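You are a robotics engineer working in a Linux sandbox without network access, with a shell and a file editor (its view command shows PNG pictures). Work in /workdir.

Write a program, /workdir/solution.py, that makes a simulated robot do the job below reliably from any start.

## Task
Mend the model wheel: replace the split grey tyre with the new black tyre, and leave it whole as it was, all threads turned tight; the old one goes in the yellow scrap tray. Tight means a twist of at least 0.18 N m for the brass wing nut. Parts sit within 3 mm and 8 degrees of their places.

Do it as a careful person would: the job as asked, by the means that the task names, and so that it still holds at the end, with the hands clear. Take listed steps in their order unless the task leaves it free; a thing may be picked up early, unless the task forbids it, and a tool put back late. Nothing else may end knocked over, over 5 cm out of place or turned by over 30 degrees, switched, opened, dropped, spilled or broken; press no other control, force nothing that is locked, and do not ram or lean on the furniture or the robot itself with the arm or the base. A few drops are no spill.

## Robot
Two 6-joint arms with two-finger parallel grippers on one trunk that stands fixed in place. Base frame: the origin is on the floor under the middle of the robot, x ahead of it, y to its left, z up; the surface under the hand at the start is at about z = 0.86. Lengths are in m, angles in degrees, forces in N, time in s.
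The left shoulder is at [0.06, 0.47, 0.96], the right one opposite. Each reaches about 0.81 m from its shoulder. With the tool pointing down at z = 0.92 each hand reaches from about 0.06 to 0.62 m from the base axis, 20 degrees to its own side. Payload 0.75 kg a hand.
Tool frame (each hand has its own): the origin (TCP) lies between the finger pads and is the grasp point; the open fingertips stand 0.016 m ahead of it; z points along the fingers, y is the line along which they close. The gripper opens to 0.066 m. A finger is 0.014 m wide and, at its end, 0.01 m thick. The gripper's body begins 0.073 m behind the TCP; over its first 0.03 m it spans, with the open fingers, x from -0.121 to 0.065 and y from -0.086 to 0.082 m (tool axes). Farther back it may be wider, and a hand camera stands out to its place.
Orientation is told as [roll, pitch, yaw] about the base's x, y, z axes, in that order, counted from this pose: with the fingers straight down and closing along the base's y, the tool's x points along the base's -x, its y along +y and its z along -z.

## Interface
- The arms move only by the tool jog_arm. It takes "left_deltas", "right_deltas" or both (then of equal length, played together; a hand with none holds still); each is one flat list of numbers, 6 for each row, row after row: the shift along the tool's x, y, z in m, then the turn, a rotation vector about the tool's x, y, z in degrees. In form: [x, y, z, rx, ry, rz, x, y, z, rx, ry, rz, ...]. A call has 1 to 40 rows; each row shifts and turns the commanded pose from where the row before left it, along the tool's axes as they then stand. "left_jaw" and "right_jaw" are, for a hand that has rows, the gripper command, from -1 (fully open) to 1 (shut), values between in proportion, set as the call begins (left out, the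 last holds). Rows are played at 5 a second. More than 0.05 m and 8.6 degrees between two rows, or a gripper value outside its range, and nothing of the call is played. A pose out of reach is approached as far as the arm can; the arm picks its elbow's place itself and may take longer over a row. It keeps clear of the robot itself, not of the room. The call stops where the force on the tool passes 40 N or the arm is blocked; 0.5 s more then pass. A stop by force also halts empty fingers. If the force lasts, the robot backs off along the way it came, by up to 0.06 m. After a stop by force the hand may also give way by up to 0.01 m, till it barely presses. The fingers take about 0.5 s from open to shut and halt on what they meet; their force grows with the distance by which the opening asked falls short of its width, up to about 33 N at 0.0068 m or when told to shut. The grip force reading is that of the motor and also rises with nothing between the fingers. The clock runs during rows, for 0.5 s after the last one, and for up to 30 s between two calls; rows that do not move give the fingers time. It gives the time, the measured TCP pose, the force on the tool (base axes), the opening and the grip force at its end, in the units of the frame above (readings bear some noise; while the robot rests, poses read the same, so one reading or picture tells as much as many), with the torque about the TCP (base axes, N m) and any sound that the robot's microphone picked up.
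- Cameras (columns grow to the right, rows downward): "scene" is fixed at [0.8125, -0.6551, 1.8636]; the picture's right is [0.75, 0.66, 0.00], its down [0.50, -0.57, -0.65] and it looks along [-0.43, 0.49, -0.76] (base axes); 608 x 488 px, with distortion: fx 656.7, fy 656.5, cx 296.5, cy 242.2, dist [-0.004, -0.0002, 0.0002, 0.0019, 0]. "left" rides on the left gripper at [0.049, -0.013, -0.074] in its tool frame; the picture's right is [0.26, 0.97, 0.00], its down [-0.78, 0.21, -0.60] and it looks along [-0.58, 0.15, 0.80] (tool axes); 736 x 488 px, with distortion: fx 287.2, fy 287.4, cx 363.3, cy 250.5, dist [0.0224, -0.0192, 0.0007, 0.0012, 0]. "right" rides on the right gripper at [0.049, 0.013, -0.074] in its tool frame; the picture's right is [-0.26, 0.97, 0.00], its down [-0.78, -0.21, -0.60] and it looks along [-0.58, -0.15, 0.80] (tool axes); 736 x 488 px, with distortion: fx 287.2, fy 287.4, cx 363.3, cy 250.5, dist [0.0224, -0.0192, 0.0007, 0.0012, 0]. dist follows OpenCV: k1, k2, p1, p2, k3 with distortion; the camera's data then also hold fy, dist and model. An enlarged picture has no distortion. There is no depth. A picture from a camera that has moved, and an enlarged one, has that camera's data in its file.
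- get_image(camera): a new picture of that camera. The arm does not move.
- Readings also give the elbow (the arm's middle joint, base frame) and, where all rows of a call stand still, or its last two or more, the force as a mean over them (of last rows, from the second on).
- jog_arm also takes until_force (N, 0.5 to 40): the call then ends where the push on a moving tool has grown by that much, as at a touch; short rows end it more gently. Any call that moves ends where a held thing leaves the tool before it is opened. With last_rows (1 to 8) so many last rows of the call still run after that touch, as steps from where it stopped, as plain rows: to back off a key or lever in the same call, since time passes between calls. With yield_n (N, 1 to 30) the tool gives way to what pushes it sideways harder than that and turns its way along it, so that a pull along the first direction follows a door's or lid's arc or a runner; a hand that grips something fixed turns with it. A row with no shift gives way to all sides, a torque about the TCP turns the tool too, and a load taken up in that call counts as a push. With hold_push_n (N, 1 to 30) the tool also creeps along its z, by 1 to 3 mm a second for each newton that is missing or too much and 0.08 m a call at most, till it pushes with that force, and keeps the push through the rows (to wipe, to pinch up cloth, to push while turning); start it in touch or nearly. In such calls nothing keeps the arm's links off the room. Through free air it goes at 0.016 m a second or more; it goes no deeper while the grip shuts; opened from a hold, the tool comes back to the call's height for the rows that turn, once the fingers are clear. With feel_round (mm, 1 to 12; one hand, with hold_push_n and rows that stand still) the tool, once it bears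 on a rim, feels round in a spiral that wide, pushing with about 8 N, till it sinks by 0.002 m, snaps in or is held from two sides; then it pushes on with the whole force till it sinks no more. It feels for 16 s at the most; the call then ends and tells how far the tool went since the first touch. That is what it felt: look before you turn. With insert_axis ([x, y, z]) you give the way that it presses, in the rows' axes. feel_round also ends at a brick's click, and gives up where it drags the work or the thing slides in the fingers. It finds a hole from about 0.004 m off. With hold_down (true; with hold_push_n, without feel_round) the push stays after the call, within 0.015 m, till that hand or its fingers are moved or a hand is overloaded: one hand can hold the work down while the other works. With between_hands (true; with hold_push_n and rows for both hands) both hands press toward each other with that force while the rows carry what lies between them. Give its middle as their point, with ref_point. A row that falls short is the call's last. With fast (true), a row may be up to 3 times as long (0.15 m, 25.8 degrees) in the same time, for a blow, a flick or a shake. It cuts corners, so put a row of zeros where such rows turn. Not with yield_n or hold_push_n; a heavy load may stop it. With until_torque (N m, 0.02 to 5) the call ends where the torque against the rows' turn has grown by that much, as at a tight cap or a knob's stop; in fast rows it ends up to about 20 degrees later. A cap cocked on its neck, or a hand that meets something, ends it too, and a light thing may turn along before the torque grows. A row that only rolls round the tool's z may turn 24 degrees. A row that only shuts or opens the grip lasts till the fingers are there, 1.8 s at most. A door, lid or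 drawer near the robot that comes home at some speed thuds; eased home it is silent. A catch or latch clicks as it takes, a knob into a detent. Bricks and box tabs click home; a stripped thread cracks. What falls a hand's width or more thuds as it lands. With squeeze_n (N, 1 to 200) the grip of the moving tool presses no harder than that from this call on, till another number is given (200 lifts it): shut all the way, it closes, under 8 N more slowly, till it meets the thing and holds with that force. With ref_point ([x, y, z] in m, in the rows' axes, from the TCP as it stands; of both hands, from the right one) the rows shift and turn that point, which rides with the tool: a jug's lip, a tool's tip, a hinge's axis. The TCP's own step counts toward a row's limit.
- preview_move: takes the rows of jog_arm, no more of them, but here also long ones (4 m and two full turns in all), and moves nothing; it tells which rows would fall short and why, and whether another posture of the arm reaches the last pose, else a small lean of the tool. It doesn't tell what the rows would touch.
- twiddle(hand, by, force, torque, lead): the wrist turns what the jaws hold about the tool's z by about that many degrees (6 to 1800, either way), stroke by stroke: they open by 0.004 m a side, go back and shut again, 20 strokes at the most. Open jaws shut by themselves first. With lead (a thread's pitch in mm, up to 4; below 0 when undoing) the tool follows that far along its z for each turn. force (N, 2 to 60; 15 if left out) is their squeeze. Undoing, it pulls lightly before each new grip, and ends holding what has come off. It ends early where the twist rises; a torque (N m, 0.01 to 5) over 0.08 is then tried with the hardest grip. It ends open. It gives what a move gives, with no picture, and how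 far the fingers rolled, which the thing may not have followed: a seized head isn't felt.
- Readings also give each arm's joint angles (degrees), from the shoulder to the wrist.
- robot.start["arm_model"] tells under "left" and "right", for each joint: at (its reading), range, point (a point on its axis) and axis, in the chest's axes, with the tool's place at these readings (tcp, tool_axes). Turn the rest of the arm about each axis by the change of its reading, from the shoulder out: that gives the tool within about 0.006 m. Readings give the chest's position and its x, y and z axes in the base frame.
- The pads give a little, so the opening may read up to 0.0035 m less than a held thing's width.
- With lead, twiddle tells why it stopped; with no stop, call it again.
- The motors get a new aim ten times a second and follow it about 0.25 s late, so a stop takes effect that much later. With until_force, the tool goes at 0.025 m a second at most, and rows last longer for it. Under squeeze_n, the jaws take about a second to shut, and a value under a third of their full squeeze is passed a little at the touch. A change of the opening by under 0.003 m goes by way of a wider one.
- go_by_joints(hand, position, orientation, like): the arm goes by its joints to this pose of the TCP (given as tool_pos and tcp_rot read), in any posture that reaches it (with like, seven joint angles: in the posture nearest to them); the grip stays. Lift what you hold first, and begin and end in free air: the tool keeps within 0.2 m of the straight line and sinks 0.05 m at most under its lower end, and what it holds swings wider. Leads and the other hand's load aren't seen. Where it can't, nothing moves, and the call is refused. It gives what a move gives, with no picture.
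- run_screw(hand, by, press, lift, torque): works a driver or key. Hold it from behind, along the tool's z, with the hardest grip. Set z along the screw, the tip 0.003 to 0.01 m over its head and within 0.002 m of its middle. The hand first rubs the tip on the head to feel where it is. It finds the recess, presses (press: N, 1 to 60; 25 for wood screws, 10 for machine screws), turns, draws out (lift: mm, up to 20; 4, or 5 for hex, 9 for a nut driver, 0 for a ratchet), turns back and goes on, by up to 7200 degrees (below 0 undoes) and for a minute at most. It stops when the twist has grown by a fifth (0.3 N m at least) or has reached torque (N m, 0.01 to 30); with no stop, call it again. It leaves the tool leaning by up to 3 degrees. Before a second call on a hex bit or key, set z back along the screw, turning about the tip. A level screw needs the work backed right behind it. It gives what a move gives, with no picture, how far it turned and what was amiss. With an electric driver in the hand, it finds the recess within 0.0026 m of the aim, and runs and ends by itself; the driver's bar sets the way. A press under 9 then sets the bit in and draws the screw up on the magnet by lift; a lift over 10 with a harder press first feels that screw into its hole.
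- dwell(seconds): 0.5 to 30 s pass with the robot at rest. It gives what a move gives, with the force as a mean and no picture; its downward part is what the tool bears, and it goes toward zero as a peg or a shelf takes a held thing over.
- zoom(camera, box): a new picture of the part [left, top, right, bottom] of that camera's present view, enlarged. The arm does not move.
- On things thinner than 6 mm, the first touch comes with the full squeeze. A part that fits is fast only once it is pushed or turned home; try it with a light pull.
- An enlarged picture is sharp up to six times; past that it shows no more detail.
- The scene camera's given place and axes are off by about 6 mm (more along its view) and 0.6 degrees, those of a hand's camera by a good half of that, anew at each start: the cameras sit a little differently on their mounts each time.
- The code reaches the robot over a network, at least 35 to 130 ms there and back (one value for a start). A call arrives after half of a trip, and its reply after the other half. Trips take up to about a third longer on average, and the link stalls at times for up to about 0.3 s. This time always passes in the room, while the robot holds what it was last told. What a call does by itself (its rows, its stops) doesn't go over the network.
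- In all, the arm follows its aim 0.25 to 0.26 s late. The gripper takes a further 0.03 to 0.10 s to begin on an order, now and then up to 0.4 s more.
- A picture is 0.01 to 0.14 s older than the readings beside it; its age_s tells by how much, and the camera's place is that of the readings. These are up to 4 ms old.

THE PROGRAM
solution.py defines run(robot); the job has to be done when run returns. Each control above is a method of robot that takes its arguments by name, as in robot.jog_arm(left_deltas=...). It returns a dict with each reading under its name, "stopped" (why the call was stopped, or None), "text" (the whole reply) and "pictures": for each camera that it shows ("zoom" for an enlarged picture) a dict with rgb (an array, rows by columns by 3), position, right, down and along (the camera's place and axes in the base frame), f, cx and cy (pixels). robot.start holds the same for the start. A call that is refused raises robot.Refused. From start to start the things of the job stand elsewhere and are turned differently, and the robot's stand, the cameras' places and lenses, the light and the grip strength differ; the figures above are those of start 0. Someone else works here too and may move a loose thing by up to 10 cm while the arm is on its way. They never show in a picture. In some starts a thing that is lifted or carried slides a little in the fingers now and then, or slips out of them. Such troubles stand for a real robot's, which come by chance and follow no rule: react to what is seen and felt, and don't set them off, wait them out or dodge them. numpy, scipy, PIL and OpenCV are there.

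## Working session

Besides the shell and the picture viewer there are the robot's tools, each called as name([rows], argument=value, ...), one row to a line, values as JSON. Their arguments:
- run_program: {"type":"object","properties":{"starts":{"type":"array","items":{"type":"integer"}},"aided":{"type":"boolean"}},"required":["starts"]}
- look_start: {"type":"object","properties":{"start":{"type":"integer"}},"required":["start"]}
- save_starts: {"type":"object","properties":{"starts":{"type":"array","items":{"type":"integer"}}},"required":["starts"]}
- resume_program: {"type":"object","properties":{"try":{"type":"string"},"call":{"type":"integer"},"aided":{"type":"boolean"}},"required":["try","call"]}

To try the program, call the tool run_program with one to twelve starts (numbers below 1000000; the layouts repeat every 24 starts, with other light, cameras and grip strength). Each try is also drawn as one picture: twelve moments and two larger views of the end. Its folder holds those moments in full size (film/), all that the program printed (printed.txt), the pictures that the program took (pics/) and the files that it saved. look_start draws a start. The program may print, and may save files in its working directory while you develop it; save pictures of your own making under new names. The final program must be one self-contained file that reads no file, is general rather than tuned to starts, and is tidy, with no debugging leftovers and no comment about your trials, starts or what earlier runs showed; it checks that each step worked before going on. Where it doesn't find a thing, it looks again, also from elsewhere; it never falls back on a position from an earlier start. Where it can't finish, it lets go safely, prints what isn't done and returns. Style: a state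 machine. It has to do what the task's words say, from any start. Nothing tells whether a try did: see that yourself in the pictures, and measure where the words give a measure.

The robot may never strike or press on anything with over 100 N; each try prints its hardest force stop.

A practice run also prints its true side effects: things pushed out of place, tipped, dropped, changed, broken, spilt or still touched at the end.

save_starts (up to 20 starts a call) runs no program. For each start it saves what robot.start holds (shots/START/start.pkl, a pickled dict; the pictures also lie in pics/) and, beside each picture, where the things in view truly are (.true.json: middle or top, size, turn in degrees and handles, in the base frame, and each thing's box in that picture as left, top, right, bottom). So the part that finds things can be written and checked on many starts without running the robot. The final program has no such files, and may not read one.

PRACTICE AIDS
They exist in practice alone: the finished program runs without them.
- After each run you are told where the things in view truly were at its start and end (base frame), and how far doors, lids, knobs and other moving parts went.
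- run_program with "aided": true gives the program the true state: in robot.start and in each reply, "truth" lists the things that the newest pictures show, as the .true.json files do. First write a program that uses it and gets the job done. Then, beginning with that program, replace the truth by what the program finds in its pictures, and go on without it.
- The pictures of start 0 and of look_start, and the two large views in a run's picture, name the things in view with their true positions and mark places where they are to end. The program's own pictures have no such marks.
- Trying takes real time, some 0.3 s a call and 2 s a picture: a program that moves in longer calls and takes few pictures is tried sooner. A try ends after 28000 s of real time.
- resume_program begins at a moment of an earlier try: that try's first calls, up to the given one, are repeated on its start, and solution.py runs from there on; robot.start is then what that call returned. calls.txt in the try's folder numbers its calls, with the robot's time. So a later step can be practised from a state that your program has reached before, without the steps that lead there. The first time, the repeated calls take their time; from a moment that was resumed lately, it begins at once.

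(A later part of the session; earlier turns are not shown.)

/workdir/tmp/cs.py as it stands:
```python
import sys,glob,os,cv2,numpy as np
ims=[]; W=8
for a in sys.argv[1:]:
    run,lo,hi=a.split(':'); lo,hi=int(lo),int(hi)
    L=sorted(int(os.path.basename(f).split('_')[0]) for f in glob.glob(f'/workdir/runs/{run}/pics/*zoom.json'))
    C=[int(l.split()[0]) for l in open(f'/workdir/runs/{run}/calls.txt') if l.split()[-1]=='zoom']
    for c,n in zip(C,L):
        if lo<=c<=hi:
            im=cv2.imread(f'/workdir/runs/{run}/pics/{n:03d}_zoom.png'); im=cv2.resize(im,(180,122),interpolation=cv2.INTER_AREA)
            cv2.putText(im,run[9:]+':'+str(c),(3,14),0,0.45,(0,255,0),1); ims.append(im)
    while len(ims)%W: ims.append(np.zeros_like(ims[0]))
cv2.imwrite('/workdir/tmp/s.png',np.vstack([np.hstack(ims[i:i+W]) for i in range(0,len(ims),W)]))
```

View /workdir/runs/053_start130/film.png

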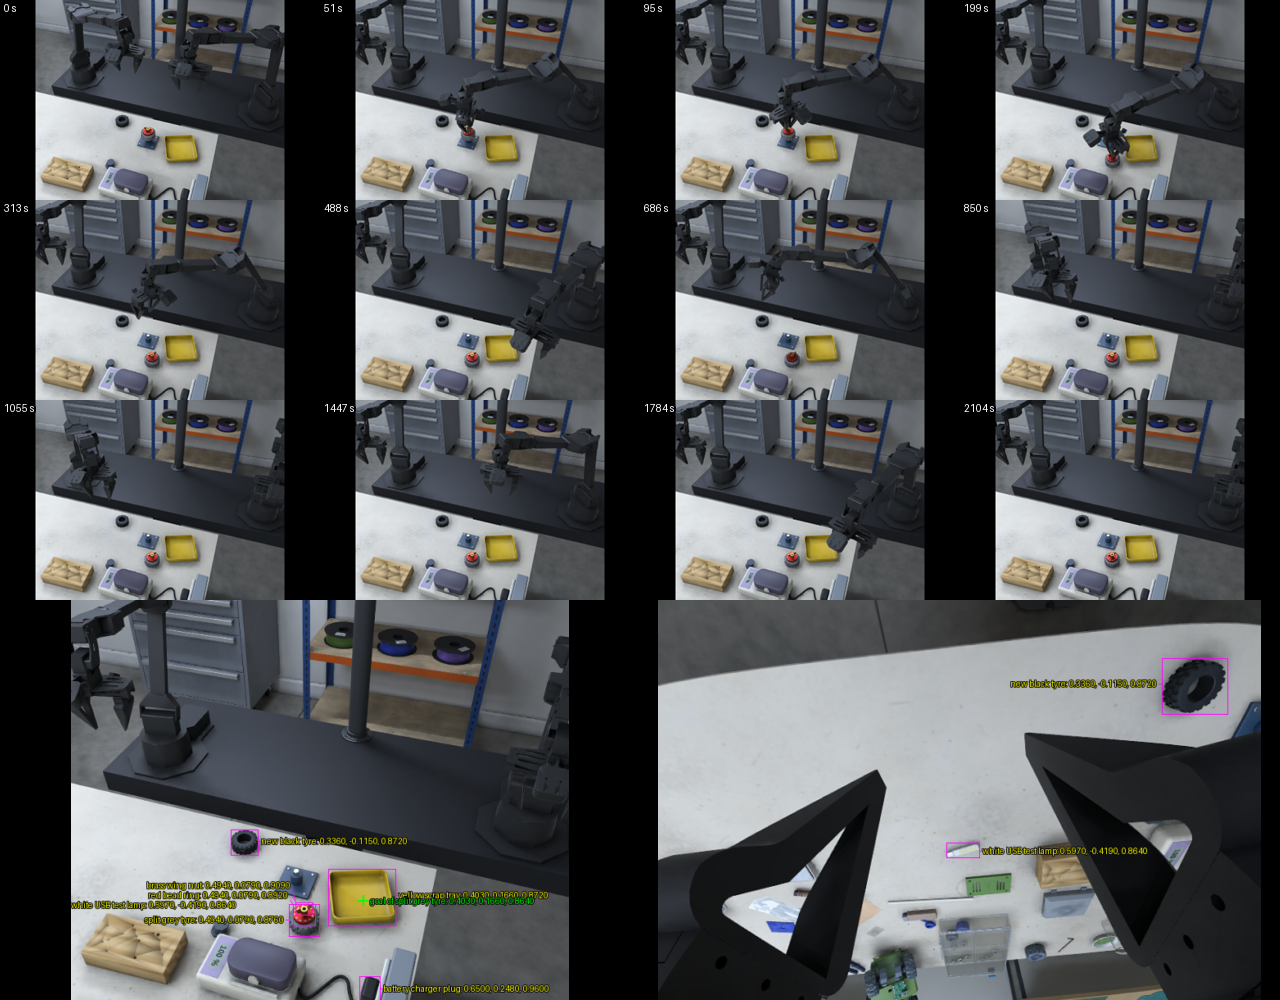

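```bash
cd /workdir && python3 tmp/cs.py 053_start130:1:420 && awk '{printf "%s:%s:%s ", $1, $2, substr($NF,1,4)} NR==330{exit}' runs/053_start130/calls.txt | fold -w 3000
```

```text
1:2.5:jog_ 2:5.3:jog_ 3:5.5:zoom 4:5.8:zoom 5:6.2:zoom 6:6.5:zoom 7:6.8:zoom 8:11.8:jog_ 9:12.6:jog_ 10:13.6:jog_ 11:14.4:jog_ 12:15.5:jog_ 13:15.6:zoom 14:18.8:jog_ 15:19.6:jog_ 16:20.6:jog_ 17:20.7:zoom 18:26.2:jog_ 19:27.0:jog_ 20:28.0:jog_ 21:28.1:zoom 22:31.1:jog_ 23:32.0:jog_ 24:33.0:jog_ 25:33.1:zoom 26:34.9:jog_ 27:35.0:zoom 28:39.8:jog_ 29:40.8:jog_ 30:41.8:jog_ 31:42.8:jog_ 32:43.6:jog_ 33:44.4:jog_ 34:45.2:jog_ 35:46.0:jog_ 36:47.0:jog_ 37:47.8:jog_ 38:48.6:jog_ 39:49.5:jog_ 40:50.3:jog_ 41:51.1:jog_ 42:51.9:jog_ 43:52.8:jog_ 44:53.7:jog_ 45:54.5:jog_ 46:55.4:jog_ 47:56.3:jog_ 48:57.1:jog_ 49:58.9:jog_ 50:61.2:jog_ 51:62.8:jog_ 52:63.8:jog_ 53:63.9:zoom 54:66.8:jog_ 55:67.7:jog_ 56:68.5:jog_ 57:69.3:jog_ 58:70.1:jog_ 59:71.0:jog_ 60:71.8:jog_ 61:72.6:jog_ 62:73.5:jog_ 63:74.3:jog_ 64:75.1:jog_ 65:75.9:jog_ 66:76.8:jog_ 67:77.6:jog_ 68:79.4:jog_ 69:82.0:jog_ 70:83.5:jog_ 71:84.5:jog_ 72:84.6:zoom 73:87.3:jog_ 74:88.1:jog_ 75:88.9:jog_ 76:89.8:jog_ 77:90.6:jog_ 78:92.4:jog_ 79:94.8:jog_ 80:96.2:jog_ 81:97.3:jog_ 82:97.4:zoom 83:100.3:jog_ 84:101.1:jog_ 85:101.9:jog_ 86:102.7:jog_ 87:103.5:jog_ 88:105.4:jog_ 89:109.2:jog_ 90:110.6:jog_ 91:111.7:jog_ 92:111.8:zoom 93:114.6:jog_ 94:115.5:jog_ 95:116.4:jog_ 96:117.2:jog_ 97:118.1:jog_ 98:119.0:jog_ 99:121.0:jog_ 100:125.0:jog_ 101:126.4:jog_ 102:127.5:jog_ 103:127.6:zoom 104:130.4:jog_ 105:131.3:jog_ 106:132.1:jog_ 107:132.9:jog_ 108:133.7:jog_ 109:134.6:jog_ 110:136.4:jog_ 111:140.2:jog_ 112:141.7:jog_ 113:142.7:jog_ 114:142.8:zoom 115:146.0:jog_ 116:148.0:jog_ 117:151.8:jog_ 118:153.3:jog_ 119:154.3:jog_ 120:154.4:zoom 121:157.3:jog_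 122:158.1:jog_ 123:158.9:jog_ 124:159.8:jog_ 125:161.6:jog_ 126:165.4:jog_ 127:166.9:jog_ 128:167.9:jog_ 129:168.0:zoom 130:171.0:jog_ 131:171.8:jog_ 132:172.6:jog_ 133:174.5:jog_ 134:178.3:jog_ 135:179.1:jog_ 136:179.9:jog_ 137:180.8:jog_ 138:181.6:jog_ 139:182.4:jog_ 140:183.2:jog_ 141:184.3:jog_ 142:184.4:zoom 143:185.4:jog_ 144:186.2:jog_ 145:187.0:jog_ 146:188.1:jog_ 147:188.2:zoom 148:189.2:jog_ 149:189.3:zoom 150:193.1:jog_ 151:194.8:jog_ 152:195.8:jog_ 153:195.9:zoom 154:197.4:jog_ 155:198.5:jog_ 156:199.7:jog_ 157:201.2:jog_ 158:202.0:jog_ 159:202.1:zoom 160:203.2:jog_ 161:203.3:zoom 162:205.2:jog_ 163:206.6:jog_ 164:207.6:jog_ 165:208.5:jog_ 166:209.9:jog_ 167:211.4:jog_ 168:212.2:jog_ 169:213.2:jog_ 170:214.4:jog_ 171:215.3:jog_ 172:216.3:jog_ 173:217.1:jog_ 174:218.2:jog_ 175:218.3:zoom 176:220.6:zoom 177:221.6:jog_ 178:221.7:zoom 179:222.7:jog_ 180:224.4:jog_ 181:225.6:jog_ 182:226.6:jog_ 183:226.8:zoom 184:228.9:jog_ 185:229.9:jog_ 186:230.7:jog_ 187:231.7:jog_ 188:232.8:jog_ 189:232.9:zoom 190:236.6:jog_ 191:236.7:zoom 192:237.9:jog_ 193:238.0:zoom 194:240.3:jog_ 195:243.7:jog_ 196:243.8:zoom 197:244.1:zoom 198:245.0:zoom 199:246.1:jog_ 200:246.2:zoom 201:247.3:jog_ 202:251.5:jog_ 203:252.6:jog_ 204:253.6:jog_ 205:253.7:zoom 206:255.8:jog_ 207:256.8:jog_ 208:257.7:jog_ 209:258.7:jog_ 210:259.6:jog_ 211:260.6:jog_ 212:260.8:zoom 213:265.2:jog_ 21
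4:265.3:zoom 215:266.5:jog_ 216:266.6:zoom 217:268.8:jog_ 218:268.9:zoom 219:271.4:jog_ 220:271.6:zoom 221:273.3:jog_ 222:273.4:zoom 223:275.4:jog_ 224:278.8:jog_ 225:278.9:zoom 226:279.2:zoom 227:280.4:zoom 228:281.8:zoom 229:283.3:zoom 230:289.5:jog_ 231:290.3:jog_ 232:291.3:jog_ 233:291.5:zoom 234:295.7:jog_ 235:296.5:jog_ 236:297.6:jog_ 237:297.7:zoom 238:301.6:jog_ 239:302.4:jog_ 240:303.5:jog_ 241:303.6:zoom 242:306.3:jog_ 243:307.1:jog_ 244:308.2:jog_ 245:308.3:zoom 246:312.6:jog_ 247:313.5:jog_ 248:314.5:jog_ 249:314.6:zoom 250:319.6:jog_ 251:319.7:zoom 252:320.9:jog_ 253:321.0:zoom 254:323.2:jog_ 255:323.4:zoom 256:325.8:jog_ 257:325.9:zoom 258:327.9:jog_ 259:328.0:zoom 260:335.6:jog_ 261:336.5:jog_ 262:337.5:jog_ 263:337.6:zoom 264:342.2:jog_ 265:342.4:zoom 266:343.5:jog_ 267:343.6:zoom 268:345.5:jog_ 269:345.7:zoom 270:347.3:jog_ 271:347.4:zoom 272:352.5:jog_ 273:353.3:jog_ 274:354.4:jog_ 275:354.5:zoom 276:356.4:jog_ 277:357.2:jog_ 278:358.2:jog_ 279:358.4:zoom 280:360.5:jog_ 281:361.3:jog_ 282:362.4:jog_ 283:362.5:zoom 284:364.5:jog_ 285:365.3:jog_ 286:366.4:jog_ 287:366.5:zoom 288:368.4:jog_ 289:370.8:jog_ 290:370.9:zoom 291:371.2:zoom 292:372.3:zoom 293:373.3:zoom 294:374.3:zoom 295:378.5:jog_ 296:379.3:jog_ 297:380.4:jog_ 298:380.5:zoom 299:381.6:jog_ 300:381.8:zoom 301:384.0:jog_ 302:384.1:zoom 303:386.3:jog_ 304:386.4:zoom 305:388.5:jog_ 306:388.6:zoom 307:391.1:jog_ 308:392.0:jog_ 309:393.0:jog_ 310:393.1:zoom 311:394.3:jog_ 312:394.4:zoom 313:396.6:jog_ 314:396.7:zoom 315:399.1:jog_ 316:399.3:zoom 317:401.0:jog_ 318:401.1:zoom 319:405.3:jog_ 320:408.3:jog_ 321:409.1:jog_ 322:410.2:jog_ 323:410.3:zoom 324:411.5:jog_ 325:411.6:zoom 326:413.6:jog_ 327:413.8:zoom 328:415.7:jog_ 329:415.8:zoom 330:418.1:jog_ 
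```

View /workdir/tmp/s.png

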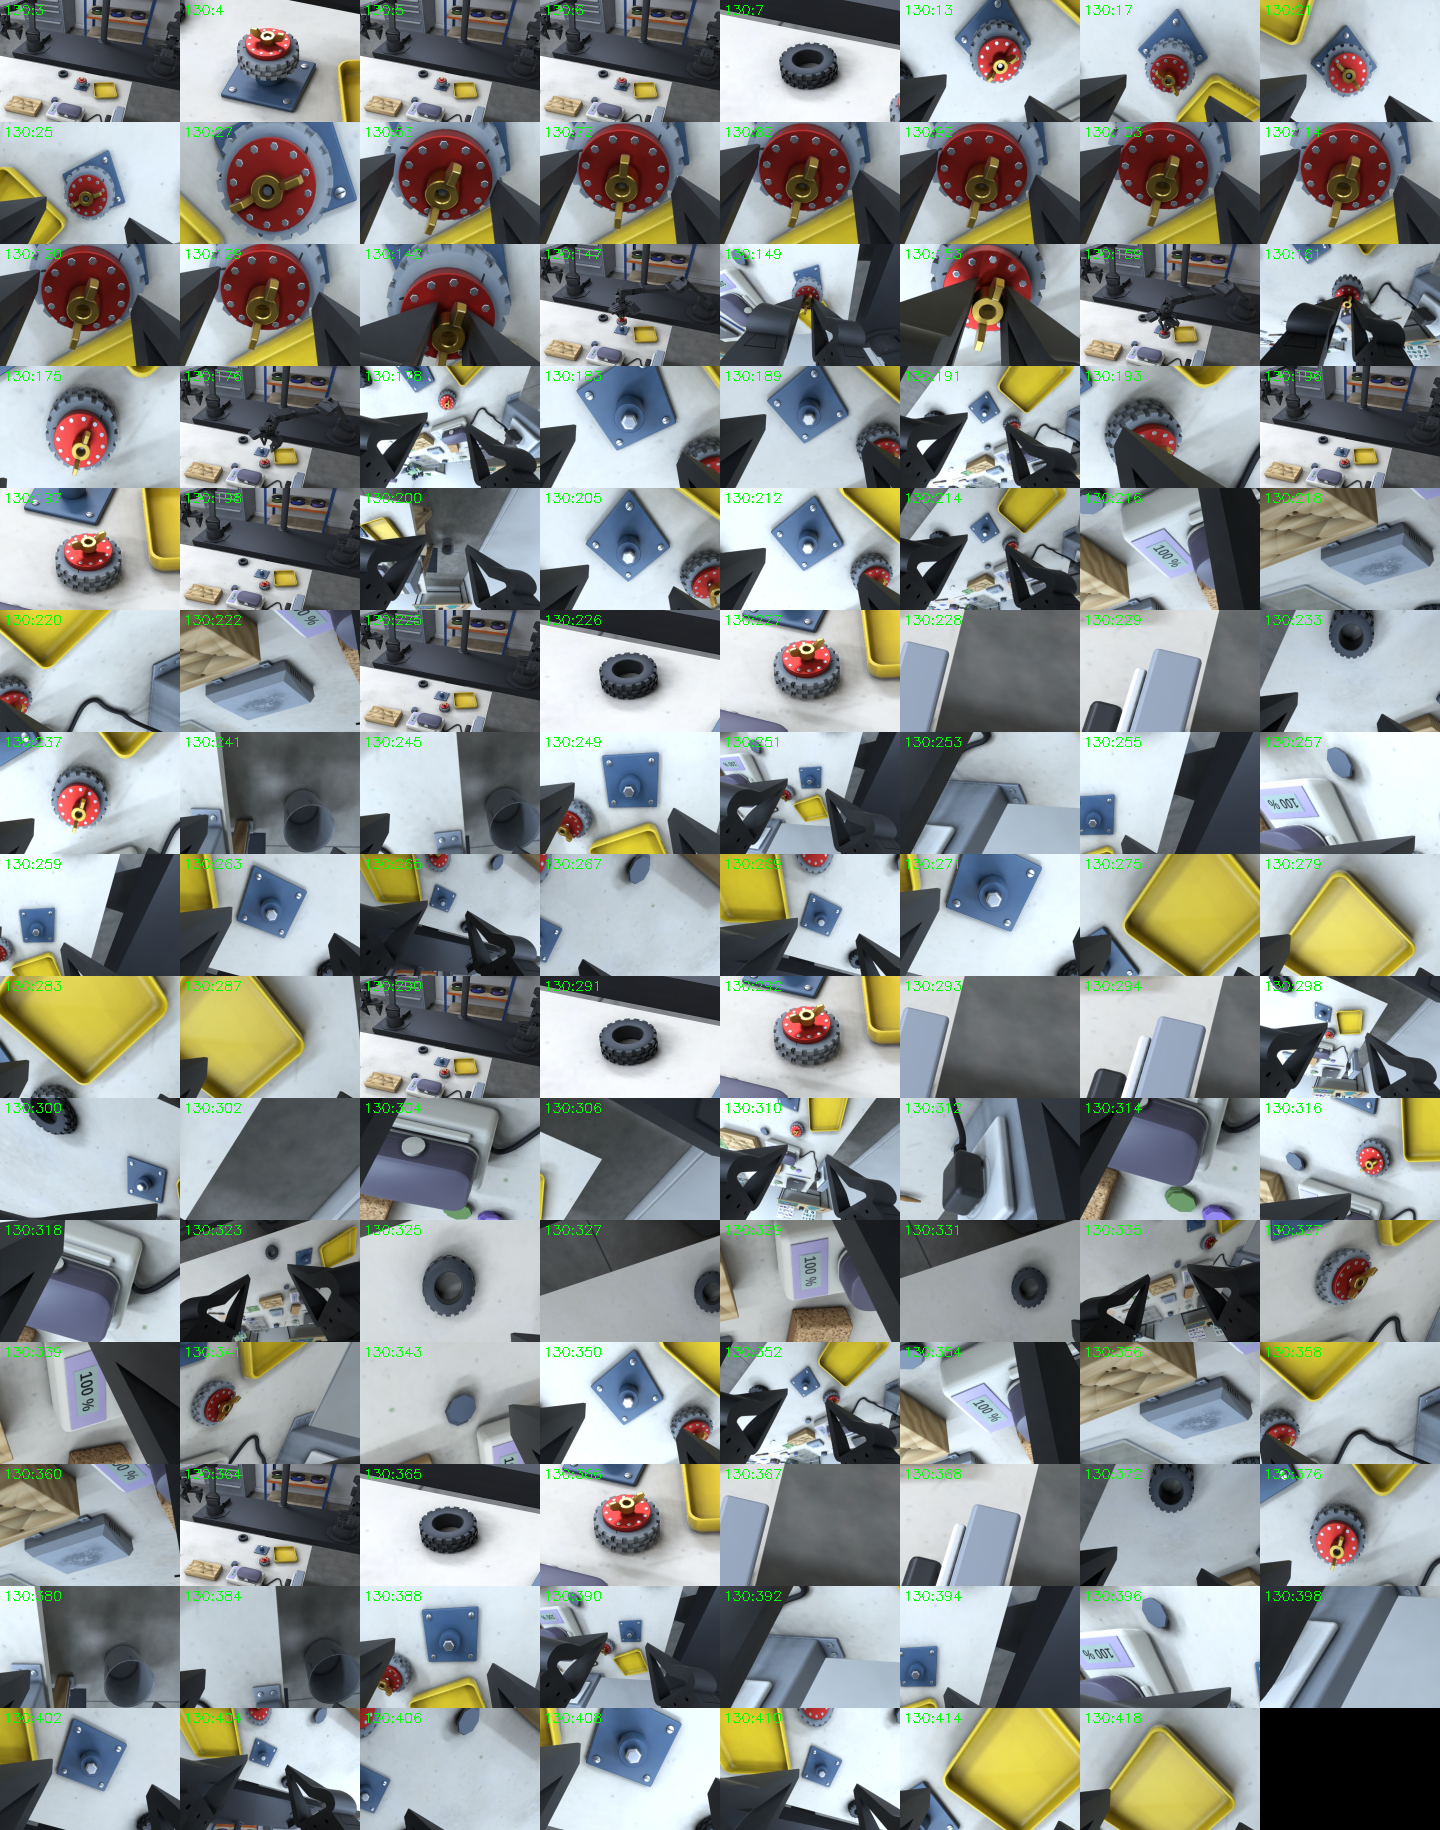

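```bash
cd /workdir && cat build.py && cat src/z_debug.py | head -120 && grep -n "Part(" -A1 src/c_job.py | head -30
```

```text
import sys
parts=[open(f'src/{n}.py').read() for n in ('a_core','b_vision','c_job')]
text=''.join(parts)
if len(sys.argv)>1 and sys.argv[1]=='final':
    text=''.join(l for l in text.splitlines(True) if not l.rstrip().endswith('#D'))
else:
    text+=open('src/z_debug.py').read()+''.join(open(f).read() for f in sys.argv[1:])
compile(text,'solution.py','exec'); open('solution.py','w').write(text)


import pickle, sys, time, traceback
np.set_printoptions(precision=1, suppress=True, linewidth=220)
DBG = {'job': None, 'off': np.zeros(3), 'n': 0, 'calls': 0, 'log': open('log.txt', 'w'), 'truth': {}, 't0': time.time()}
_call = Link.call
def _counted(self, control, **a):
    r = _call(self, control, **a); DBG['calls'] += 1
    for t in r.get('truth') or []:
        if 'centre' in t: DBG['truth'][t['name']] = (t, DBG['calls'])
    return r
Link.call = _counted
def fmt(v):
    if isinstance(v, (float, np.floating)): return f'{v:.4f}'.rstrip('0') if abs(v) < 2 else f'{v:.1f}'
    if isinstance(v, np.ndarray) and np.abs(v).max() < 0.5: return np.array2string(v, precision=3)
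    return str(v)
def note(*a):
    print(f"#{DBG['calls']}", *map(fmt, a), file=DBG['log'], flush=True)
def rel(p):
    j = DBG['job']
    return (p - (j.axle * [1, 1, 0] if j and j.axle is not None else 0)) * 1000
def trace(arm, rows, reply):
    n = arm.now()
    if not hasattr(arm, 'aim'): arm.aim = Reading(arm.link.robot.start, arm.side)
    for r in np.reshape(rows, (-1, 6)):
        arm.aim.place = arm.aim.place + arm.aim.axes @ r[:3]; arm.aim.axes = arm.aim.axes @ turn(np.radians(r[3:]))
    extra = [k for k in reply if 'reach' in k or 'sound' in k or 'heard' in k or 'micro' in k]
    if reply['stopped'] or any('reach' in k for k in extra): arm.aim = arm.now()
    p, R = arm.pose(); j = DBG['job']; az = arm.azimuth(p); M = spin(az).T
    who = [f.name for f in traceback.extract_stack()[-7:-2] if f.name not in ('jog', 'run', '<module>')][-3:]
    held = f" foot={rel(j.carried(arm).place)} lean={np.degrees((M @ R @ j.held.axes)[:2, 2])}" if j and j.held else f" p={rel(p)} lean={np.degrees(-(M @ R)[:2, 2])}"
    note(' ', '/'.join(who), f"{arm.side[0]}{held} roll={wrap(yaw_of(R) - az):.0f} aim={M @ (arm.aim.place - n.place) * 1000} gap={n.gap * 1000:.1f} F={M @ n.force} Tz={n.torque[2]}", reply['stopped'] or '', [(k, reply[k]) for k in extra] or '')
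NAMES = {id(NUT): 'brass wing nut', id(RING): 'red bead ring', id(TYRE): 'tyre', id(RIM): 'rim', id(WHEEL): 'wheel'}
def true_of(name):
    for k, (t, n) in DBG['truth'].items():
        if k.endswith(name) and n >= DBG['calls'] - 1: return t
def record(views, shape, pose):
    v = views[0]; DBG['n'] += 1; name = NAMES.get(id(shape), '?'); name = DBG['job'].part.name if name == 'tyre' else name; m = likeness(views, shape, pose); t = true_of(name)
    tr = f"| true {rel(np.array(t['centre']) + DBG['off']) - [0, 0, shape.middle[2] * 1000]} tilt {t['tilt']} yaw {t['yaw']}" if t else ''
    who = traceback.extract_stack()[-3].name
    note(f"SEE{DBG['n']}", who, name, rel(pose.carry(shape.middle) - shape.middle), f'tilt {pose.tilt:.1f} yaw {pose.yaw:.0f} m={m:.2f}', tr)
    im = np.ascontiguousarray((255 * (v.rgb / 255.) ** 0.8).astype(np.uint8)); P, U, N = shape.outline(v, pose)
    for u, q in zip(U, edges_near(v, shape, pose, 0.0004)[3]): cv2.circle(im, tuple(u.round().astype(int)), 2, (0, 255, 0) if q > 0.3 else (255, 0, 255), -1)
    cv2.putText(im, f"{DBG['n']} #{DBG['calls']} {who} {name} {m:.2f}", (5, 28), 0, 0.9, (0, 255, 255), 2)
    cv2.imwrite(f"see{DBG['n']:03d}.jpg", im[:, :, ::-1])
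    pickle.dump(dict(call=DBG['calls'], name=name, who=who, f=v.f, middle=v.middle, place=v.place, axes=v.axes, tool=(v.tool.place, v.tool.axes) if v.arm else None, pose=(pose.place, pose.axes), true=t, off=DBG['off'], white=v.white, m=m), open(f"see{DBG['n']:03d}.pkl", 'wb'))
def align(job):
    t = DBG['truth'].get('red bead ring')
    if t: DBG['off'] = (job.axle - t[0]['centre']) * [1, 1, 0]
    note('axle', job.axle * 1000, 'off', DBG['off'] * 1000)
def save(name, *things):
    class P(pickle.Pickler):
        def persistent_id(self, o):
            if isinstance(o, Link): return 'link'
            if isinstance(o, (type, Shape)):
                return next((k for k, v in globals().items() if v is o and k[0].isupper()), None)
        def reducer_override(self, o):
            if type(o).__name__ == 'View': return type(None), ()
            if globals().get(type(o).__name__) is type(o): return object.__new__, (type(o),), o.__dict__
            return NotImplemented
    P(open(name, 'wb')).dump(things)
def restore(link, path):
    class U(pickle.Unpickler):
        def persistent_load(self, n): return link if n == 'link' else globals()[n]
    return U(open(path, 'rb')).load()
def enter(job, state):
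    DBG['job'] = job
    line = f"== {state.__name__} call {DBG['calls']} t={job.link.reply['clock']:.0f} real={time.time() - DBG['t0']:.0f}"
    note(line)
    save(f"state{DBG['calls']}.pkl", job, state.__name__, DBG['off'])
117:        self.nut = Part('wing nut', NUT, 0.014, 0.045, 0.009, STUD, 0.926, fallen)
118:        self.ring = Part('bead ring', RING, 0.042, 0.051, 0.0075, STUD, 0.918, propped)
119:        self.old_tyre = Part('grey tyre', TYRE, 0.058, 0.066, 0.012, 0.918, 0.894, propped, 'grey')
120:        self.new_tyre = Part('black tyre', TYRE, 0.058, 0.066, 0.012, 0.918, 0.894, propped, 'black')
121:        self.rim = Part('rim', RIM, 0.030, 0.050, 0.021, 0.897, 0.890, propped + [(105, 0)])
122-        self.parts = self.nut, self.ring, self.old_tyre, self.new_tyre, self.rim
```

```bash
cd /workdir && sed -n 140,345p solution.py
```

```text
        self.hinges = np.array(model['axis'])[self.JOINTS] @ chest_axes.T
        self.hinges /= np.linalg.norm(self.hinges, axis=1)[:, None]
        self.rest_place = chest_axes @ model['tcp'] + chest
        self.shoulder = self.pivots[1]
        self.error = np.zeros(15)
        self.least_gap = None
        now, picture = Reading(start, side), start['pictures'][side]
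        self.lens_place = now.axes.T @ (picture['position'] - now.place)
        self.lens_axes = now.axes.T @ np.c_[picture['right'], picture['down'], picture['along']]
        self.white = white_of(picture['rgb'])
        self.lens = picture['f'], picture['cx'], picture['cy'], picture['rgb'].shape[1], picture['rgb'].shape[0]

    def now(self):
        return Reading(self.link.reply, self.side)

    def chain(self, joints):
        """Tool place, tool turn since the start, and Jacobian of the place."""
        axes, shift, hinges, pivots = np.eye(3), np.zeros(3), [], []
        for hinge, pivot, angle in zip(self.hinges, self.pivots, joints - self.rest):
            hinges.append(axes @ hinge)
            pivots.append(axes @ pivot + shift)
            step = turn(hinge * angle)
            shift = shift + axes @ (pivot - step @ pivot)
            axes = axes @ step
        place = axes @ self.rest_place + shift
        return place, axes, np.cross(hinges, place - np.array(pivots)).T

    def pose(self, reading=None, error=None):
        """The tool's true pose: the reading with the joint offsets and the base shift put right."""
        reading = reading or self.now()
        error = self.error if error is None else error
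        read_place, read_axes, _ = self.chain(reading.joints)
        true_place, true_axes, _ = self.chain(reading.joints + error[:6])
        return reading.place + true_place - read_place + error[6:9], true_axes @ read_axes.T @ reading.axes

    def azimuth(self, place):
        return bearing(place - self.shoulder)

    def slack(self, place, axes):
        """How much of the arm's stretch is left over at this pose."""
        return self.STRETCH - np.linalg.norm(place - self.error[6:9] - self.HAND_LENGTH * axes[:, 2] - self.shoulder, axis=-1)

    def bend(self, place, axes):
        """The angle between forearm and hand at this pose."""
        wrist = place - self.HAND_LENGTH * axes[:, 2] - self.shoulder
        length = np.linalg.norm(wrist)
        forearm = turn(along(bearing(wrist) + 90) * np.arccos(min(1.0, length / 0.606))) @ wrist / length
        return angle_between(forearm, axes[:, 2])

    def swung(self, place, axes, degrees):
        """These axes with the fingers swung away from the shoulder."""
        return turn(-along(self.azimuth(place) + 90) * np.radians(degrees)) @ axes

    def swing_for(self, place, axes):
        """The least outward swing of the fingers with which the arm reaches this place."""
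        return next((swing for swing in range(0, 60, 2) if self.slack(place, self.swung(place, axes, swing)) > 0), 60)

    def reachable(self, place, axes):
        return place, self.swung(place, axes, self.swing_for(place, axes))

    def above(self, place, axes, height):
        """The pose from which the shoulder alone lets the tool down into this one."""
        return place + height * UP, self.swung(place, axes, np.degrees(height / apart(place, self.shoulder)))

    def rows_to(self, place, axes, step=0.03):
        start, start_axes = self.pose()
        skew = self.now().axes @ start_axes.T
        yaws = [self.azimuth(p) + wrap(yaw_of(a) - self.azimuth(p)) for p, a in ((start, start_axes), (place, axes))]
        if abs(wrap(yaws[1] - yaws[0])) < 10:
            yaws[1] = yaws[0] + wrap(yaws[1] - yaws[0])
        leans = [rotvec_of(a @ pointing_down(y).T) for a, y in zip((start_axes, axes), yaws)]
        swing = abs(yaws[1] - yaws[0]) + np.degrees(np.linalg.norm(leans[1] - leans[0]))
        count = max(1, int(np.ceil(np.linalg.norm(place - start) / step)), int(np.ceil(swing / 8.2)))
        rows, before = [], start_axes
        for share in np.arange(1, count + 1) / count:
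            after = turn(leans[0] + share * (leans[1] - leans[0])) @ pointing_down(yaws[0] + share * (yaws[1] - yaws[0]))
            rows += [*(skew @ before).T @ (place - start) / count, *np.degrees(rotvec_of(before.T @ after))]
            before = after
        return rows

    def jog(self, rows, jaw=None, **options):
        if jaw is not None:
            options[self.side + '_jaw'] = float(jaw)
        for first in range(0, len(rows), 240):
            reply = self.link.call('jog_arm', **{self.side + '_deltas': [float(v) for v in rows[first:first + 240]]}, **options)
            if reply['stopped'] and 'until_torque' not in options:
                raise Mishap(reply['stopped'])
            if self.least_gap is not None and self.now().gap < self.least_gap:
                raise Mishap('the part has slipped in the fingers')
        return reply

    def move(self, place, axes, step=0.03, **options):
        return self.jog(self.rows_to(place, axes, step), **options)

    def roll_angle(self):
        place, axes = self.pose()
        return wrap(yaw_of(axes) - self.azimuth(place))

    def roll_to(self, angle, step=20.0, **options):
        """Roll the hand alone; the angle is its yaw as seen from the shoulder."""
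        degrees = self.roll_angle() - angle
        count = int(abs(degrees) / step) + 1
        return self.jog([0, 0, 0, 0, 0, degrees / count] * count, **options)

    def open_to(self, gap, wait=3):
        self.least_gap = None
        return self.jog(STILL * wait, jaw=np.clip(1 - gap / 0.033, -1, 1), squeeze_n=200)

    def nudge(self, shift):
        """A small shift by waist, shoulder and wrist pitch alone, so that the others stay put; by the elbow if the wrist cannot."""
        now = self.now()
        before, before_axes, jacobian = self.chain(now.joints)
        by_wrist, by_elbow = (abs(np.linalg.det(jacobian[:, [0, 1, third]])) for third in (4, 2))
        joints, change = [0, 1, 4 if by_wrist > 0.4 * by_elbow else 2], np.zeros(6)
        change[joints] = np.linalg.solve(jacobian[:, joints], shift)
        after, after_axes, _ = self.chain(now.joints + change)
        return self.jog([*now.axes.T @ (after - before), *np.degrees(now.axes.T @ rotvec_of(after_axes @ before_axes.T))])

    def miss(self, goal, point=np.zeros(3)):
        """The way from a point of the tool to the goal."""
        place, axes = self.pose()
        return goal - place - axes @ point

    def sideways(self, miss, slack=0.0003):
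        """The share of a level miss that is worth putting right now."""
        azimuth = self.azimuth(self.pose()[0])
        ways = np.array([along(azimuth), along(azimuth + 90)])
        return np.clip(0.7 * (ways @ miss) * (np.abs(ways @ miss) > slack), -0.005, 0.005) @ ways

    def centre(self, goal, slack, point=np.zeros(3)):
        """Bring a point of the tool over the goal."""
        for _ in range(8):
            miss = self.miss(goal, point)
            if np.hypot(*miss[:2]) < slack:
                break
            self.nudge(self.sideways(miss, slack / 2))

    def approach(self, place, axes, height):
        """Come to rest about this far over a pose, ready to creep down into it."""
        for _ in range(5):
            here, here_axes = self.pose()
            wanted = self.reachable(*self.above(place, axes, here[2] - place[2]))[1]
            twist = np.degrees(np.linalg.norm(rotvec_of(wanted @ here_axes.T)))
            if apart(here, place) < 0.003 and abs(here[2] - place[2] - height) < 0.008 and twist < 1.3:
                break
            self.move(*self.reachable(*self.above(place, axes, height)), step=0.015)

    def creep(self, goal, point=np.zeros(3), slack=0.0012, step=0.0025, ease=0.004):
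        """Take a point of the tool straight up or down to the goal, against the joints' friction, or till it meets something.

        The last nudge takes the push out of the shoulder again, and by ease more, so that the hand stays put.
        """
        miss = self.miss(goal, point)
        sense, pushed, pending, waits = np.sign(miss[2]), 0.0, 0.0, 0
        while miss[2] * sense > 0.0007 and pending < 0.04:
            waits = waits + 1 if np.hypot(*miss[:2]) > slack and waits < 3 else 0
            stride = 0.0 if waits else step
            self.nudge(self.sideways(miss, slack / 4) + UP * sense * stride)
            before, miss = miss, self.miss(goal, point)
            pushed, pending = pushed + stride, 0.0 if (before[2] - miss[2]) * sense > 0.0007 else pending + stride
            if sense < 0 and pending and self.now().force[2] > self.TOUCH:
                break
        if ease and pushed:
            self.nudge(-UP * sense * min(pushed, min(pending, 0.008) + ease))
        return abs(miss[2]) if miss[2] * sense > 0 else 0.0

    def box_round(self, points):
        """The part of the hand camera's view that holds these points."""
        f, cx, cy, width, height = self.lens
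        place, axes = self.pose()
        seen = ((points - place) @ axes - self.lens_place - self.error[9:12]) @ self.lens_axes
        pixels = [cx, cy] + f * seen[:, :2] / np.maximum(seen[:, 2:], 0.02)
        size = np.array([width, height])
        half = size / 2 * np.clip((np.ptp(pixels, axis=0) / size).max(), 1 / 6, 1)
        middle = np.clip((pixels.min(axis=0) + pixels.max(axis=0)) / 2, half, size - half)
        return np.r_[middle - half, middle + half]

    def look(self, box=None):
        """A picture from the hand at rest: of a box, or of the whole view."""
        self.jog(STILL * 2)
        box = [0, 0, *self.lens[3:]] if box is None else box
        return View(self.link.call('zoom', camera=self.side, box=[int(round(v)) for v in box])['pictures']['zoom'], self.white, self)


class Pose:
    """Where a part is: the middle of its foot, and its axes."""

    def __init__(self, place, axes=np.eye(3)):
        self.place, self.axes = np.asarray(place, float), axes

    def __mul__(self, other):
        return Pose(self.carry(other.place), self.axes @ other.axes)

    def inverse(self):
        return Pose(-self.axes.T @ self.place, self.axes.T)

    def carry(self, points):
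        return self.place + np.asarray(points) @ self.axes.T

    @property
    def tilt(self):
        return angle_between(self.axes[:, 2], UP)

    @property
    def yaw(self):
        return bearing(self.axes[:, 0])
```

```bash
cd /workdir && sed -n 346,655p solution.py
```

```text
class View:
    """An undistorted picture with the pose of its camera; white is how that camera shows the table."""

    def __init__(self, picture, white, arm=None):
        self.rgb, self.arm = picture['rgb'], arm
        self.f, self.middle = picture['f'], np.array([picture['cx'], picture['cy']])
        self.size = np.array(self.rgb.shape[1::-1])
        self.place = np.array(picture['position'])
        self.axes = np.c_[picture['right'], picture['down'], picture['along']]
        if arm:
            self.reading = arm.now()
            self.correct()
        self.white = white * np.clip(white_of(self.rgb)[1] / white[1], 0.8, 1.1)
        self.colour = (cv2.GaussianBlur(self.rgb.astype(np.float32), (0, 0), 0.7) + 2) / self.white.astype(np.float32)
        self.tone = cv2.GaussianBlur(np.log(self.colour + 0.1), (0, 0), 0.8)

    def correct(self, error=None):
        error = self.arm.error if error is None else error
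        self.tool = Pose(*self.arm.pose(self.reading, error))
        self.place = self.tool.carry(self.arm.lens_place + error[9:12])
        self.axes = self.tool.axes @ turn(error[12:15]) @ self.arm.lens_axes

    def project(self, points):
        seen = (np.asarray(points) - self.place) @ self.axes
        return self.middle + self.f * seen[..., :2] / np.maximum(seen[..., 2:], 1e-3)

    def on_level(self, pixels, z):
        pixels = np.asarray(pixels, float)
        rays = np.concatenate([(pixels - self.middle) / self.f, np.ones(pixels.shape[:-1] + (1,))], axis=-1) @ self.axes.T
        return self.place + rays * (z - self.place[2]) / rays[..., 2:]

    def scale(self, point):
        """Pixels to a metre at this point."""
        return self.f / max((point - self.place) @ self.axes[:, 2], 0.02)

    def shows(self, pixels):
        return np.all((pixels > 2) & (pixels < self.size - 3), axis=-1)

    def behind_fingers(self, points):
        """Which points the fingers hide from a hand's camera."""
        covered = np.zeros(self.size[::-1], np.uint8)
        for side in (-1, 1) if self.arm else ():
            finger = fingers(self.tool.place, self.tool.axes, self.reading.gap)[FINGER_GRID[1] == side]
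            outline = cv2.convexHull(self.project(finger).astype(np.int32))
            cv2.fillConvexPoly(covered, outline, 1)
            cv2.polylines(covered, [outline], True, 1, int(0.07 * self.f))
        return sample(covered, self.project(points)) > 0

    @cached_property
    def masks(self):
        r, g, b = self.colour.transpose(2, 0, 1)
        light, dim = np.maximum(np.maximum(r, g), b), np.minimum(np.minimum(r, g), b)
        plain = light < 1.6 * dim
        bluish = plain & (g < 0.95) & (b > 1.07 * r)
        yellow = (b < 0.66 * g) & (r < 1.7 * g)
        table = (light > 0.55) & (light < 1.2 * dim)
        glint = (g > 0.95) & (b < 0.87 * g) | (g > 1.04) & (self.rgb[..., :2].min(axis=2) > 247)
        return {'red': (r > 1.55 * b) & (r > 1.7 * g),
                'yellow': yellow,
                'brass': yellow | glint,
                'black': plain & (g < 0.53),
                'grey': bluish & (g > 0.42),
                'rubber': bluish | plain & (g < 0.39),
                'silver': plain & (light > 0.3),
                'table': table,
                'smooth table': table & (np.hypot(*self.slopes)[..., 1] < 0.025)}

    @cached_property
    def slopes(self):
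        return [cv2.Sobel(self.tone, cv2.CV_32F, *way, scale=1 / 8) for way in ((1, 0), (0, 1))]

    @cached_property
    def edge_maps(self):
        """At half size, for eight directions: how clearly the colour steps across that direction."""
        small = cv2.resize(self.tone, None, fx=0.5, fy=0.5, interpolation=cv2.INTER_AREA)
        dx, dy = (cv2.Sobel(small, cv2.CV_32F, *way, scale=1 / 8) for way in ((1, 0), (0, 1)))
        steps = [np.linalg.norm(dx * np.cos(angle) + dy * np.sin(angle), axis=2) for angle in np.arange(8) * np.pi / 8]
        clear = [np.maximum(steps[k] - 1.5 * steps[k - 4], 0).astype(np.float32) for k in range(8)]
        return [cv2.GaussianBlur(c / (c + 0.04), (0, 0), 0.8) for c in clear]


class Shape:
    """A part made of tubes round its z axis and of convex slabs, with the edges that show on it; given in mm."""

    def __init__(self, colour, tubes, circles, slabs=(), faces=(), symmetry=0):
        self.colour, self.symmetry = colour, symmetry
        self.tubes = np.array(tubes) / 1000
        self.slabs = [ConvexHull(np.vstack(slab) / 1000).equations for slab in slabs]
        curves = [self.circle(*circle) for circle in circles]
        for slab in slabs:
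            curves += [self.line(side[k - 1], side[k]) for side in slab for k in range(len(side))]
            curves += [self.line(*pair) for pair in zip(*slab)]
        self.points, self.tangents = (np.vstack(column) for column in zip(*curves))
        self.skin = np.vstack([self.circle(*face)[0] for face in faces])
        self.middle = UP * self.points[:, 2].max() / 2
        self.radius = np.linalg.norm(self.points - self.middle, axis=1).max()

    @staticmethod
    def circle(radius, z, x=0, y=0):
        ways = np.array([along(angle) for angle in np.linspace(0, 360, int(12 + 2 * radius), endpoint=False)])
        return (ways * radius + [x, y, z]) / 1000, np.cross(UP, ways)

    @staticmethod
    def line(start, end):
        way = np.subtract(end, start)
        count = int(np.ceil(np.sqrt(np.linalg.norm(way))) + 1)
        return (start + np.outer((np.arange(count) + 0.5) / count, way)) / 1000, np.tile(way / np.linalg.norm(way), (count, 1))

    def hides(self, points, eye):
        ways = (eye - points) / np.linalg.norm(eye - points, axis=1)[:, None]
        probes = points[:, None] + ways[:, None] * (0.0006 * np.arange(1, 28) ** 1.4)[:, None]
        r, z, margin = np.hypot(probes[..., 0], probes[..., 1]), probes[..., 2], 0.0002
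        inside = np.zeros(r.shape, bool)
        for bore, outer, low, high in self.tubes:
            inside |= (r > bore + margin) & (r < outer - margin) & (z > low + margin) & (z < high - margin)
        for planes in self.slabs:
            inside |= (probes @ planes[:, :3].T + planes[:, 3]).max(axis=-1) < -margin
        return inside.any(axis=1)

    def outline(self, view, pose):
        """The edge points in sight, their pixels, and the directions across the edges there."""
        pixels = view.project(pose.carry(self.points))
        ways = view.project(pose.carry(self.points + 1e-4 * self.tangents)) - pixels
        normals = ways[:, ::-1] * [1, -1] / (np.linalg.norm(ways, axis=1)[:, None] + 1e-9)
        seen = view.shows(pixels) & ~self.hides(self.points, pose.inverse().carry(view.place))
        return self.points[seen], pixels[seen], normals[seen]

    def skin_pixels(self, view, pose):
        pixels = view.project(pose.carry(self.skin))
        return pixels[view.shows(pixels) & ~self.hides(self.skin, pose.inverse().carry(view.place))]


def wing(side):
    profile = [(6.5, 2.6), (14.2, 6.3), (17, 12.2), (16.2, 16.8), (10.5, 16.8), (6.5, 10)]
    return [[(side * x, y, z) for x, z in profile] for y in (-1.5, 1.5)]


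NUT = Shape('brass', [(3.5, 7, 0, 10)], [(6.9, 0.2), (6.9, 10), (3.7, 0.2), (3.7, 10)], [wing(1), wing(-1)],
            [(5.3, 0), (5.3, 10), (7, 7), (1, 17, 13.5), (1, 17, -13.5)], symmetry=180)
RING = Shape('red', [(3.7, 21, 0, 8)], [(20.9, 0.2), (20.9, 7.7), (3.8, 0.2), (3.8, 7.8)], faces=[(13, 0), (13, 8), (21, 4)])
TYRE = Shape('rubber', [(15.4, 27, 1, 23), (16.3, 26, 0, 24)],
             [(15.4, 23), (15.4, 1), (16.3, 23.8), (16.3, 0.2), (28.9, 22.6), (28.9, 1.4)], faces=[(22, 24), (22, 0)])
RIM = Shape('silver', [(-1, 21, 0, 4), (-1, 15, 4, 26.5), (-1, 13.5, 26, 28), (-1, 3, 27, 42)],
            [(21, 0), (21, 4), (15, 4), (15, 26.5), (13.5, 28), (3, 28), (2.25, 43)], faces=[(18, 4), (9, 28)])
WHEEL = Shape('red', [(-1, 29, 34, 58), (-1, 21, 57, 66), (3.5, 7, 65, 76)],
              [(20.9, 58.2), (20.9, 65.7), (6.9, 76), (3.7, 76)] + [(3.5, 7, x, y) for x in (-27, 27) for y in (-27, 27)],
              faces=[(13, 66)], symmetry=90)


def sample(image, pixels):
    pixels = pixels.astype(np.float32)
    return cv2.remap(image, pixels[..., 0], pixels[..., 1], cv2.INTER_LINEAR, borderMode=cv2.BORDER_REPLICATE)


def edges_near(view, shape, pose, reach):
    """For each edge point in sight: the clearest edge of the picture within reach across it."""
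    points, pixels, normals = shape.outline(view, pose)
    if not len(points):
        return points, pixels, normals, np.zeros(0)
    width = max(2.0, reach * view.scale(pose.place))
    offsets = np.arange(-int(width) - 2, int(width) + 3)
    dx, dy = (sample(slope, pixels[:, None] + offsets[:, None] * normals[:, None]) for slope in view.slopes)
    nx, ny = normals.T[..., None, None]
    step = np.linalg.norm(dx * nx + dy * ny, axis=2)
    clear = np.maximum(step - 1.5 * np.linalg.norm(dy * nx - dx * ny, axis=2), 0)[:, 1:-1]
    peak = (step[:, 1:-1] >= step[:, :-2]) & (step[:, 1:-1] > step[:, 2:])
    worth = peak * clear / (clear + 0.025) * np.exp(-(offsets[1:-1] / width) ** 2)
    rows, best = np.arange(len(points)), worth.argmax(axis=1)
    before, top, after = (step[rows, best + k] for k in range(3))
    found = offsets[best + 1] + np.clip((after - before) / (2 * (2 * top - before - after) + 1e-9), -0.5, 0.5)
    return points, pixels + found[:, None] * normals, normals, worth[rows, best]


def tinted(view, shape, pose, colour):
    """From 0.2 to 1: how much of the part's faces shows this colour."""
    skin = shape.skin_pixels(view, pose).astype(int)
    return min(1.0, 0.2 + view.masks[colour][skin[:, 1], skin[:, 0]].sum() / max(len(skin), 5))


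def likeness(views, shape, pose):
    """From 0 to 1: how well the pictures bear out a part at this pose, by edges of all directions and by colour."""
    marks = []
    for view in views:
        _, _, normals, worth = edges_near(view, shape, pose, 0.0004)
        spread = np.linalg.eigvalsh(normals.T @ (normals * worth[:, None]))[0] / (worth.sum() + 1e-9)
        framed = view.shows(view.project(pose.carry(shape.points))).mean()
        marks.append(worth.sum() / max(len(worth), 30) * np.clip(spread / 0.15, 0, 1) * min(1.0, framed / 0.8)
                     * tinted(view, shape, pose, shape.colour))
    return float(np.mean(marks))


def slide(view, shape, pose, reach):
    """The best shift of the part's outline over the picture: its mark and its pixels."""
    _, pixels, normals = shape.outline(view, pose)
    skin = shape.skin_pixels(view, pose)
    if len(pixels) < 20 or not len(skin):
        return 0.0, np.zeros(2)
    span = int(min(reach * view.scale(pose.place) / 2, 120)) + 1
    painted = cv2.resize(view.masks[shape.colour].astype(np.float32), None, fx=0.5, fy=0.5, interpolation=cv2.INTER_AREA)
    maps = [np.pad(m, span) for m in view.edge_maps + [painted]]

    def mean_over(spots, layers):
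        return sum(maps[k][v:v + 2 * span + 1, u:u + 2 * span + 1] for (u, v), k in zip((spots / 2).astype(int), layers)) / len(spots)

    directions = np.round(np.arctan2(normals[:, 1], normals[:, 0]) * 8 / np.pi).astype(int) % 8
    marks = mean_over(pixels, directions) * np.minimum(1.0, 0.2 + mean_over(skin, [8] * len(skin)))
    v, u = np.unravel_index(marks.argmax(), marks.shape)
    return float(marks[v, u]), 2.0 * np.array([u - span, v - span])


def solve(misses, start, rounds=4):
    """Gauss-Newton with a unit prior; misses gives pixel misses and their weights, and far ones count less."""
    x = start.copy()
    for _ in range(rounds):
        miss, weight = misses(x)
        jacobian = np.array([misses(x + 1e-3 * step)[0] - miss for step in np.eye(len(x))]).T / 1e-3
        weight = weight / (1 + (miss / max(1.0, 2 * np.sqrt(np.average(np.minimum(miss ** 2, 100), weights=weight + 1e-9)) / 2)) ** 2)
        x -= np.linalg.solve(jacobian.T @ (jacobian * weight[:, None]) + np.eye(len(x)), jacobian.T @ (miss * weight) + x)
    return x


def refine(views, shape, pose, slack, frame=np.eye(3), reaches=(0.002, 0.0012, 0.0007, 0.0005)):
    """Fit the pose to the edges; slack is the doubt along (mm) and about (degrees) the frame's axes."""
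    doubt, middle = np.r_[np.array(slack[:3]) / 1000, np.radians(slack[3:])], pose.carry(shape.middle)

    def moved(x):
        axes = turn(frame @ (x * doubt)[3:]) @ pose.axes
        return Pose(middle + frame @ (x * doubt)[:3] - axes @ shape.middle, axes)

    def misses(x):
        now = moved(x)
        miss = [((view.project(now.carry(hit[0])) - hit[1]) * hit[2]).sum(axis=1) for view, hit in zip(views, hits)]
        return np.concatenate(miss), 0.5 * np.concatenate([hit[3] for hit in hits])

    x = np.zeros(6)
    for reach in reaches:
        hits = [edges_near(view, shape, moved(x), reach) for view in views]
        if sum(len(hit[0]) for hit in hits):
            x = solve(misses, x, 2)
    return moved(x)


def match(views, shape, guesses, reach, slack, frame=np.eye(3), keep=3):
    """The pose that fits best, found from these guesses within reach of them, and its likeness."""
    view, ranked = views[0], []
    for guess in guesses:
        mark, shift = slide(view, shape, guess, reach)
        middle = guess.carry(shape.middle)
        ranked.append((mark, Pose(guess.place + view.on_level(view.project(middle) + shift, middle[2]) - middle, guess.axes)))
    starts = [pose for _, pose in sorted(ranked, key=lambda entry: -entry[0])[:keep]]
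    best = max((refine(views, shape, pose, slack, frame) for pose in starts), key=lambda pose: likeness(views, shape, pose))
    best = refine(views, shape, best, slack, frame, (0.001, 0.0007, 0.0005))
    return best, likeness(views, shape, best)


def right_side_out(view, pose):
    """The ring's pose, turned over if its twelve bolt heads show that it lies the other way up."""
    eye = pose.inverse().carry(view.place) - RING.middle
    angles = np.arange(96) * 3.75
    circle = 0.0175 * np.array([along(angle) for angle in angles]) + RING.middle + 0.0045 * np.sign(eye[2]) * UP
    red = sample(view.masks['red'].astype(np.float32), view.project(pose.carry(circle))[None])[0]
    heads = abs(red @ np.exp(12j * np.radians(angles))) / len(red)
    wrong = heads < 0.07 and red.mean() > 0.8 if eye[2] > 0 else heads > 0.13
    return pose * Pose(2 * RING.middle, np.diag([1.0, -1.0, -1.0])) if wrong and abs(eye[2]) > 0.3 * np.linalg.norm(eye) else pose


def tip_corners(view):
    return view.tool.carry([[0.0083, side * view.reading.gap / 2, 0.016] for side in (-1, 1)])


def find_tips(views):
    """The pixels of the fingertips' corners, from pictures of one box with different backgrounds."""
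    view = views[0]
    light = np.max([v.colour.max(axis=2) for v in views], axis=0)
    dark = cv2.morphologyEx((light < 0.62).astype(np.uint8), cv2.MORPH_OPEN, np.ones((2, 2), np.uint8))
    labels = cv2.connectedComponents(dark, connectivity=4)[1]
    found = []
    for side, corner in zip((-1, 1), tip_corners(view)):
        shifts = np.array([[0, 0, 0], [1, 0, 0], [0, -side, 0], [-2, 2 * side, -14]]) / 1000
        pixel, ahead, inward, body = view.project(corner + shifts @ view.tool.axes.T)
        way = sum((end - pixel) / np.linalg.norm(end - pixel) for end in (ahead, inward))
        u, v = np.clip(body, 0, view.size - 1).astype(int)
        spots = np.argwhere((labels == labels[v, u]) & (dark > 0))[:, ::-1]
        spots = spots[np.linalg.norm(spots - pixel, axis=1) < 0.016 * view.scale(corner)]
        if not len(spots):
            return None
        found.append(spots[np.argsort(spots @ way)[-3:]].mean(axis=0))
    return np.array(found)


def adjust(arm, views, hits, pose, tips=None):
    """Find the arm's errors from the edges, in several pictures, of a part at this pose."""
    doubt = np.r_[np.radians([1.0, 1.0, 1.0, 3, 3, 2.5]), 0.012, 0.012, 0.003, [0.004] * 3, np.radians([0.4] * 3)]

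    def misses(x):
        miss, weight = [], []
        for view, (points, pixels, normals, worth) in zip(views, hits):
            view.correct(x * doubt)
            miss.append(((view.project(pose.carry(points)) - pixels) * normals).sum(axis=1))
            weight.append(0.5 * worth)
        if tips is not None:
            miss.append((views[0].project(tip_corners(views[0])) - tips).ravel() / 5)
            weight.append(np.full(4, 100.0))
        return np.concatenate(miss), np.concatenate(weight)

    arm.error = solve(misses, arm.error / doubt, 5) * doubt
    for view in views:
        view.correct()
```

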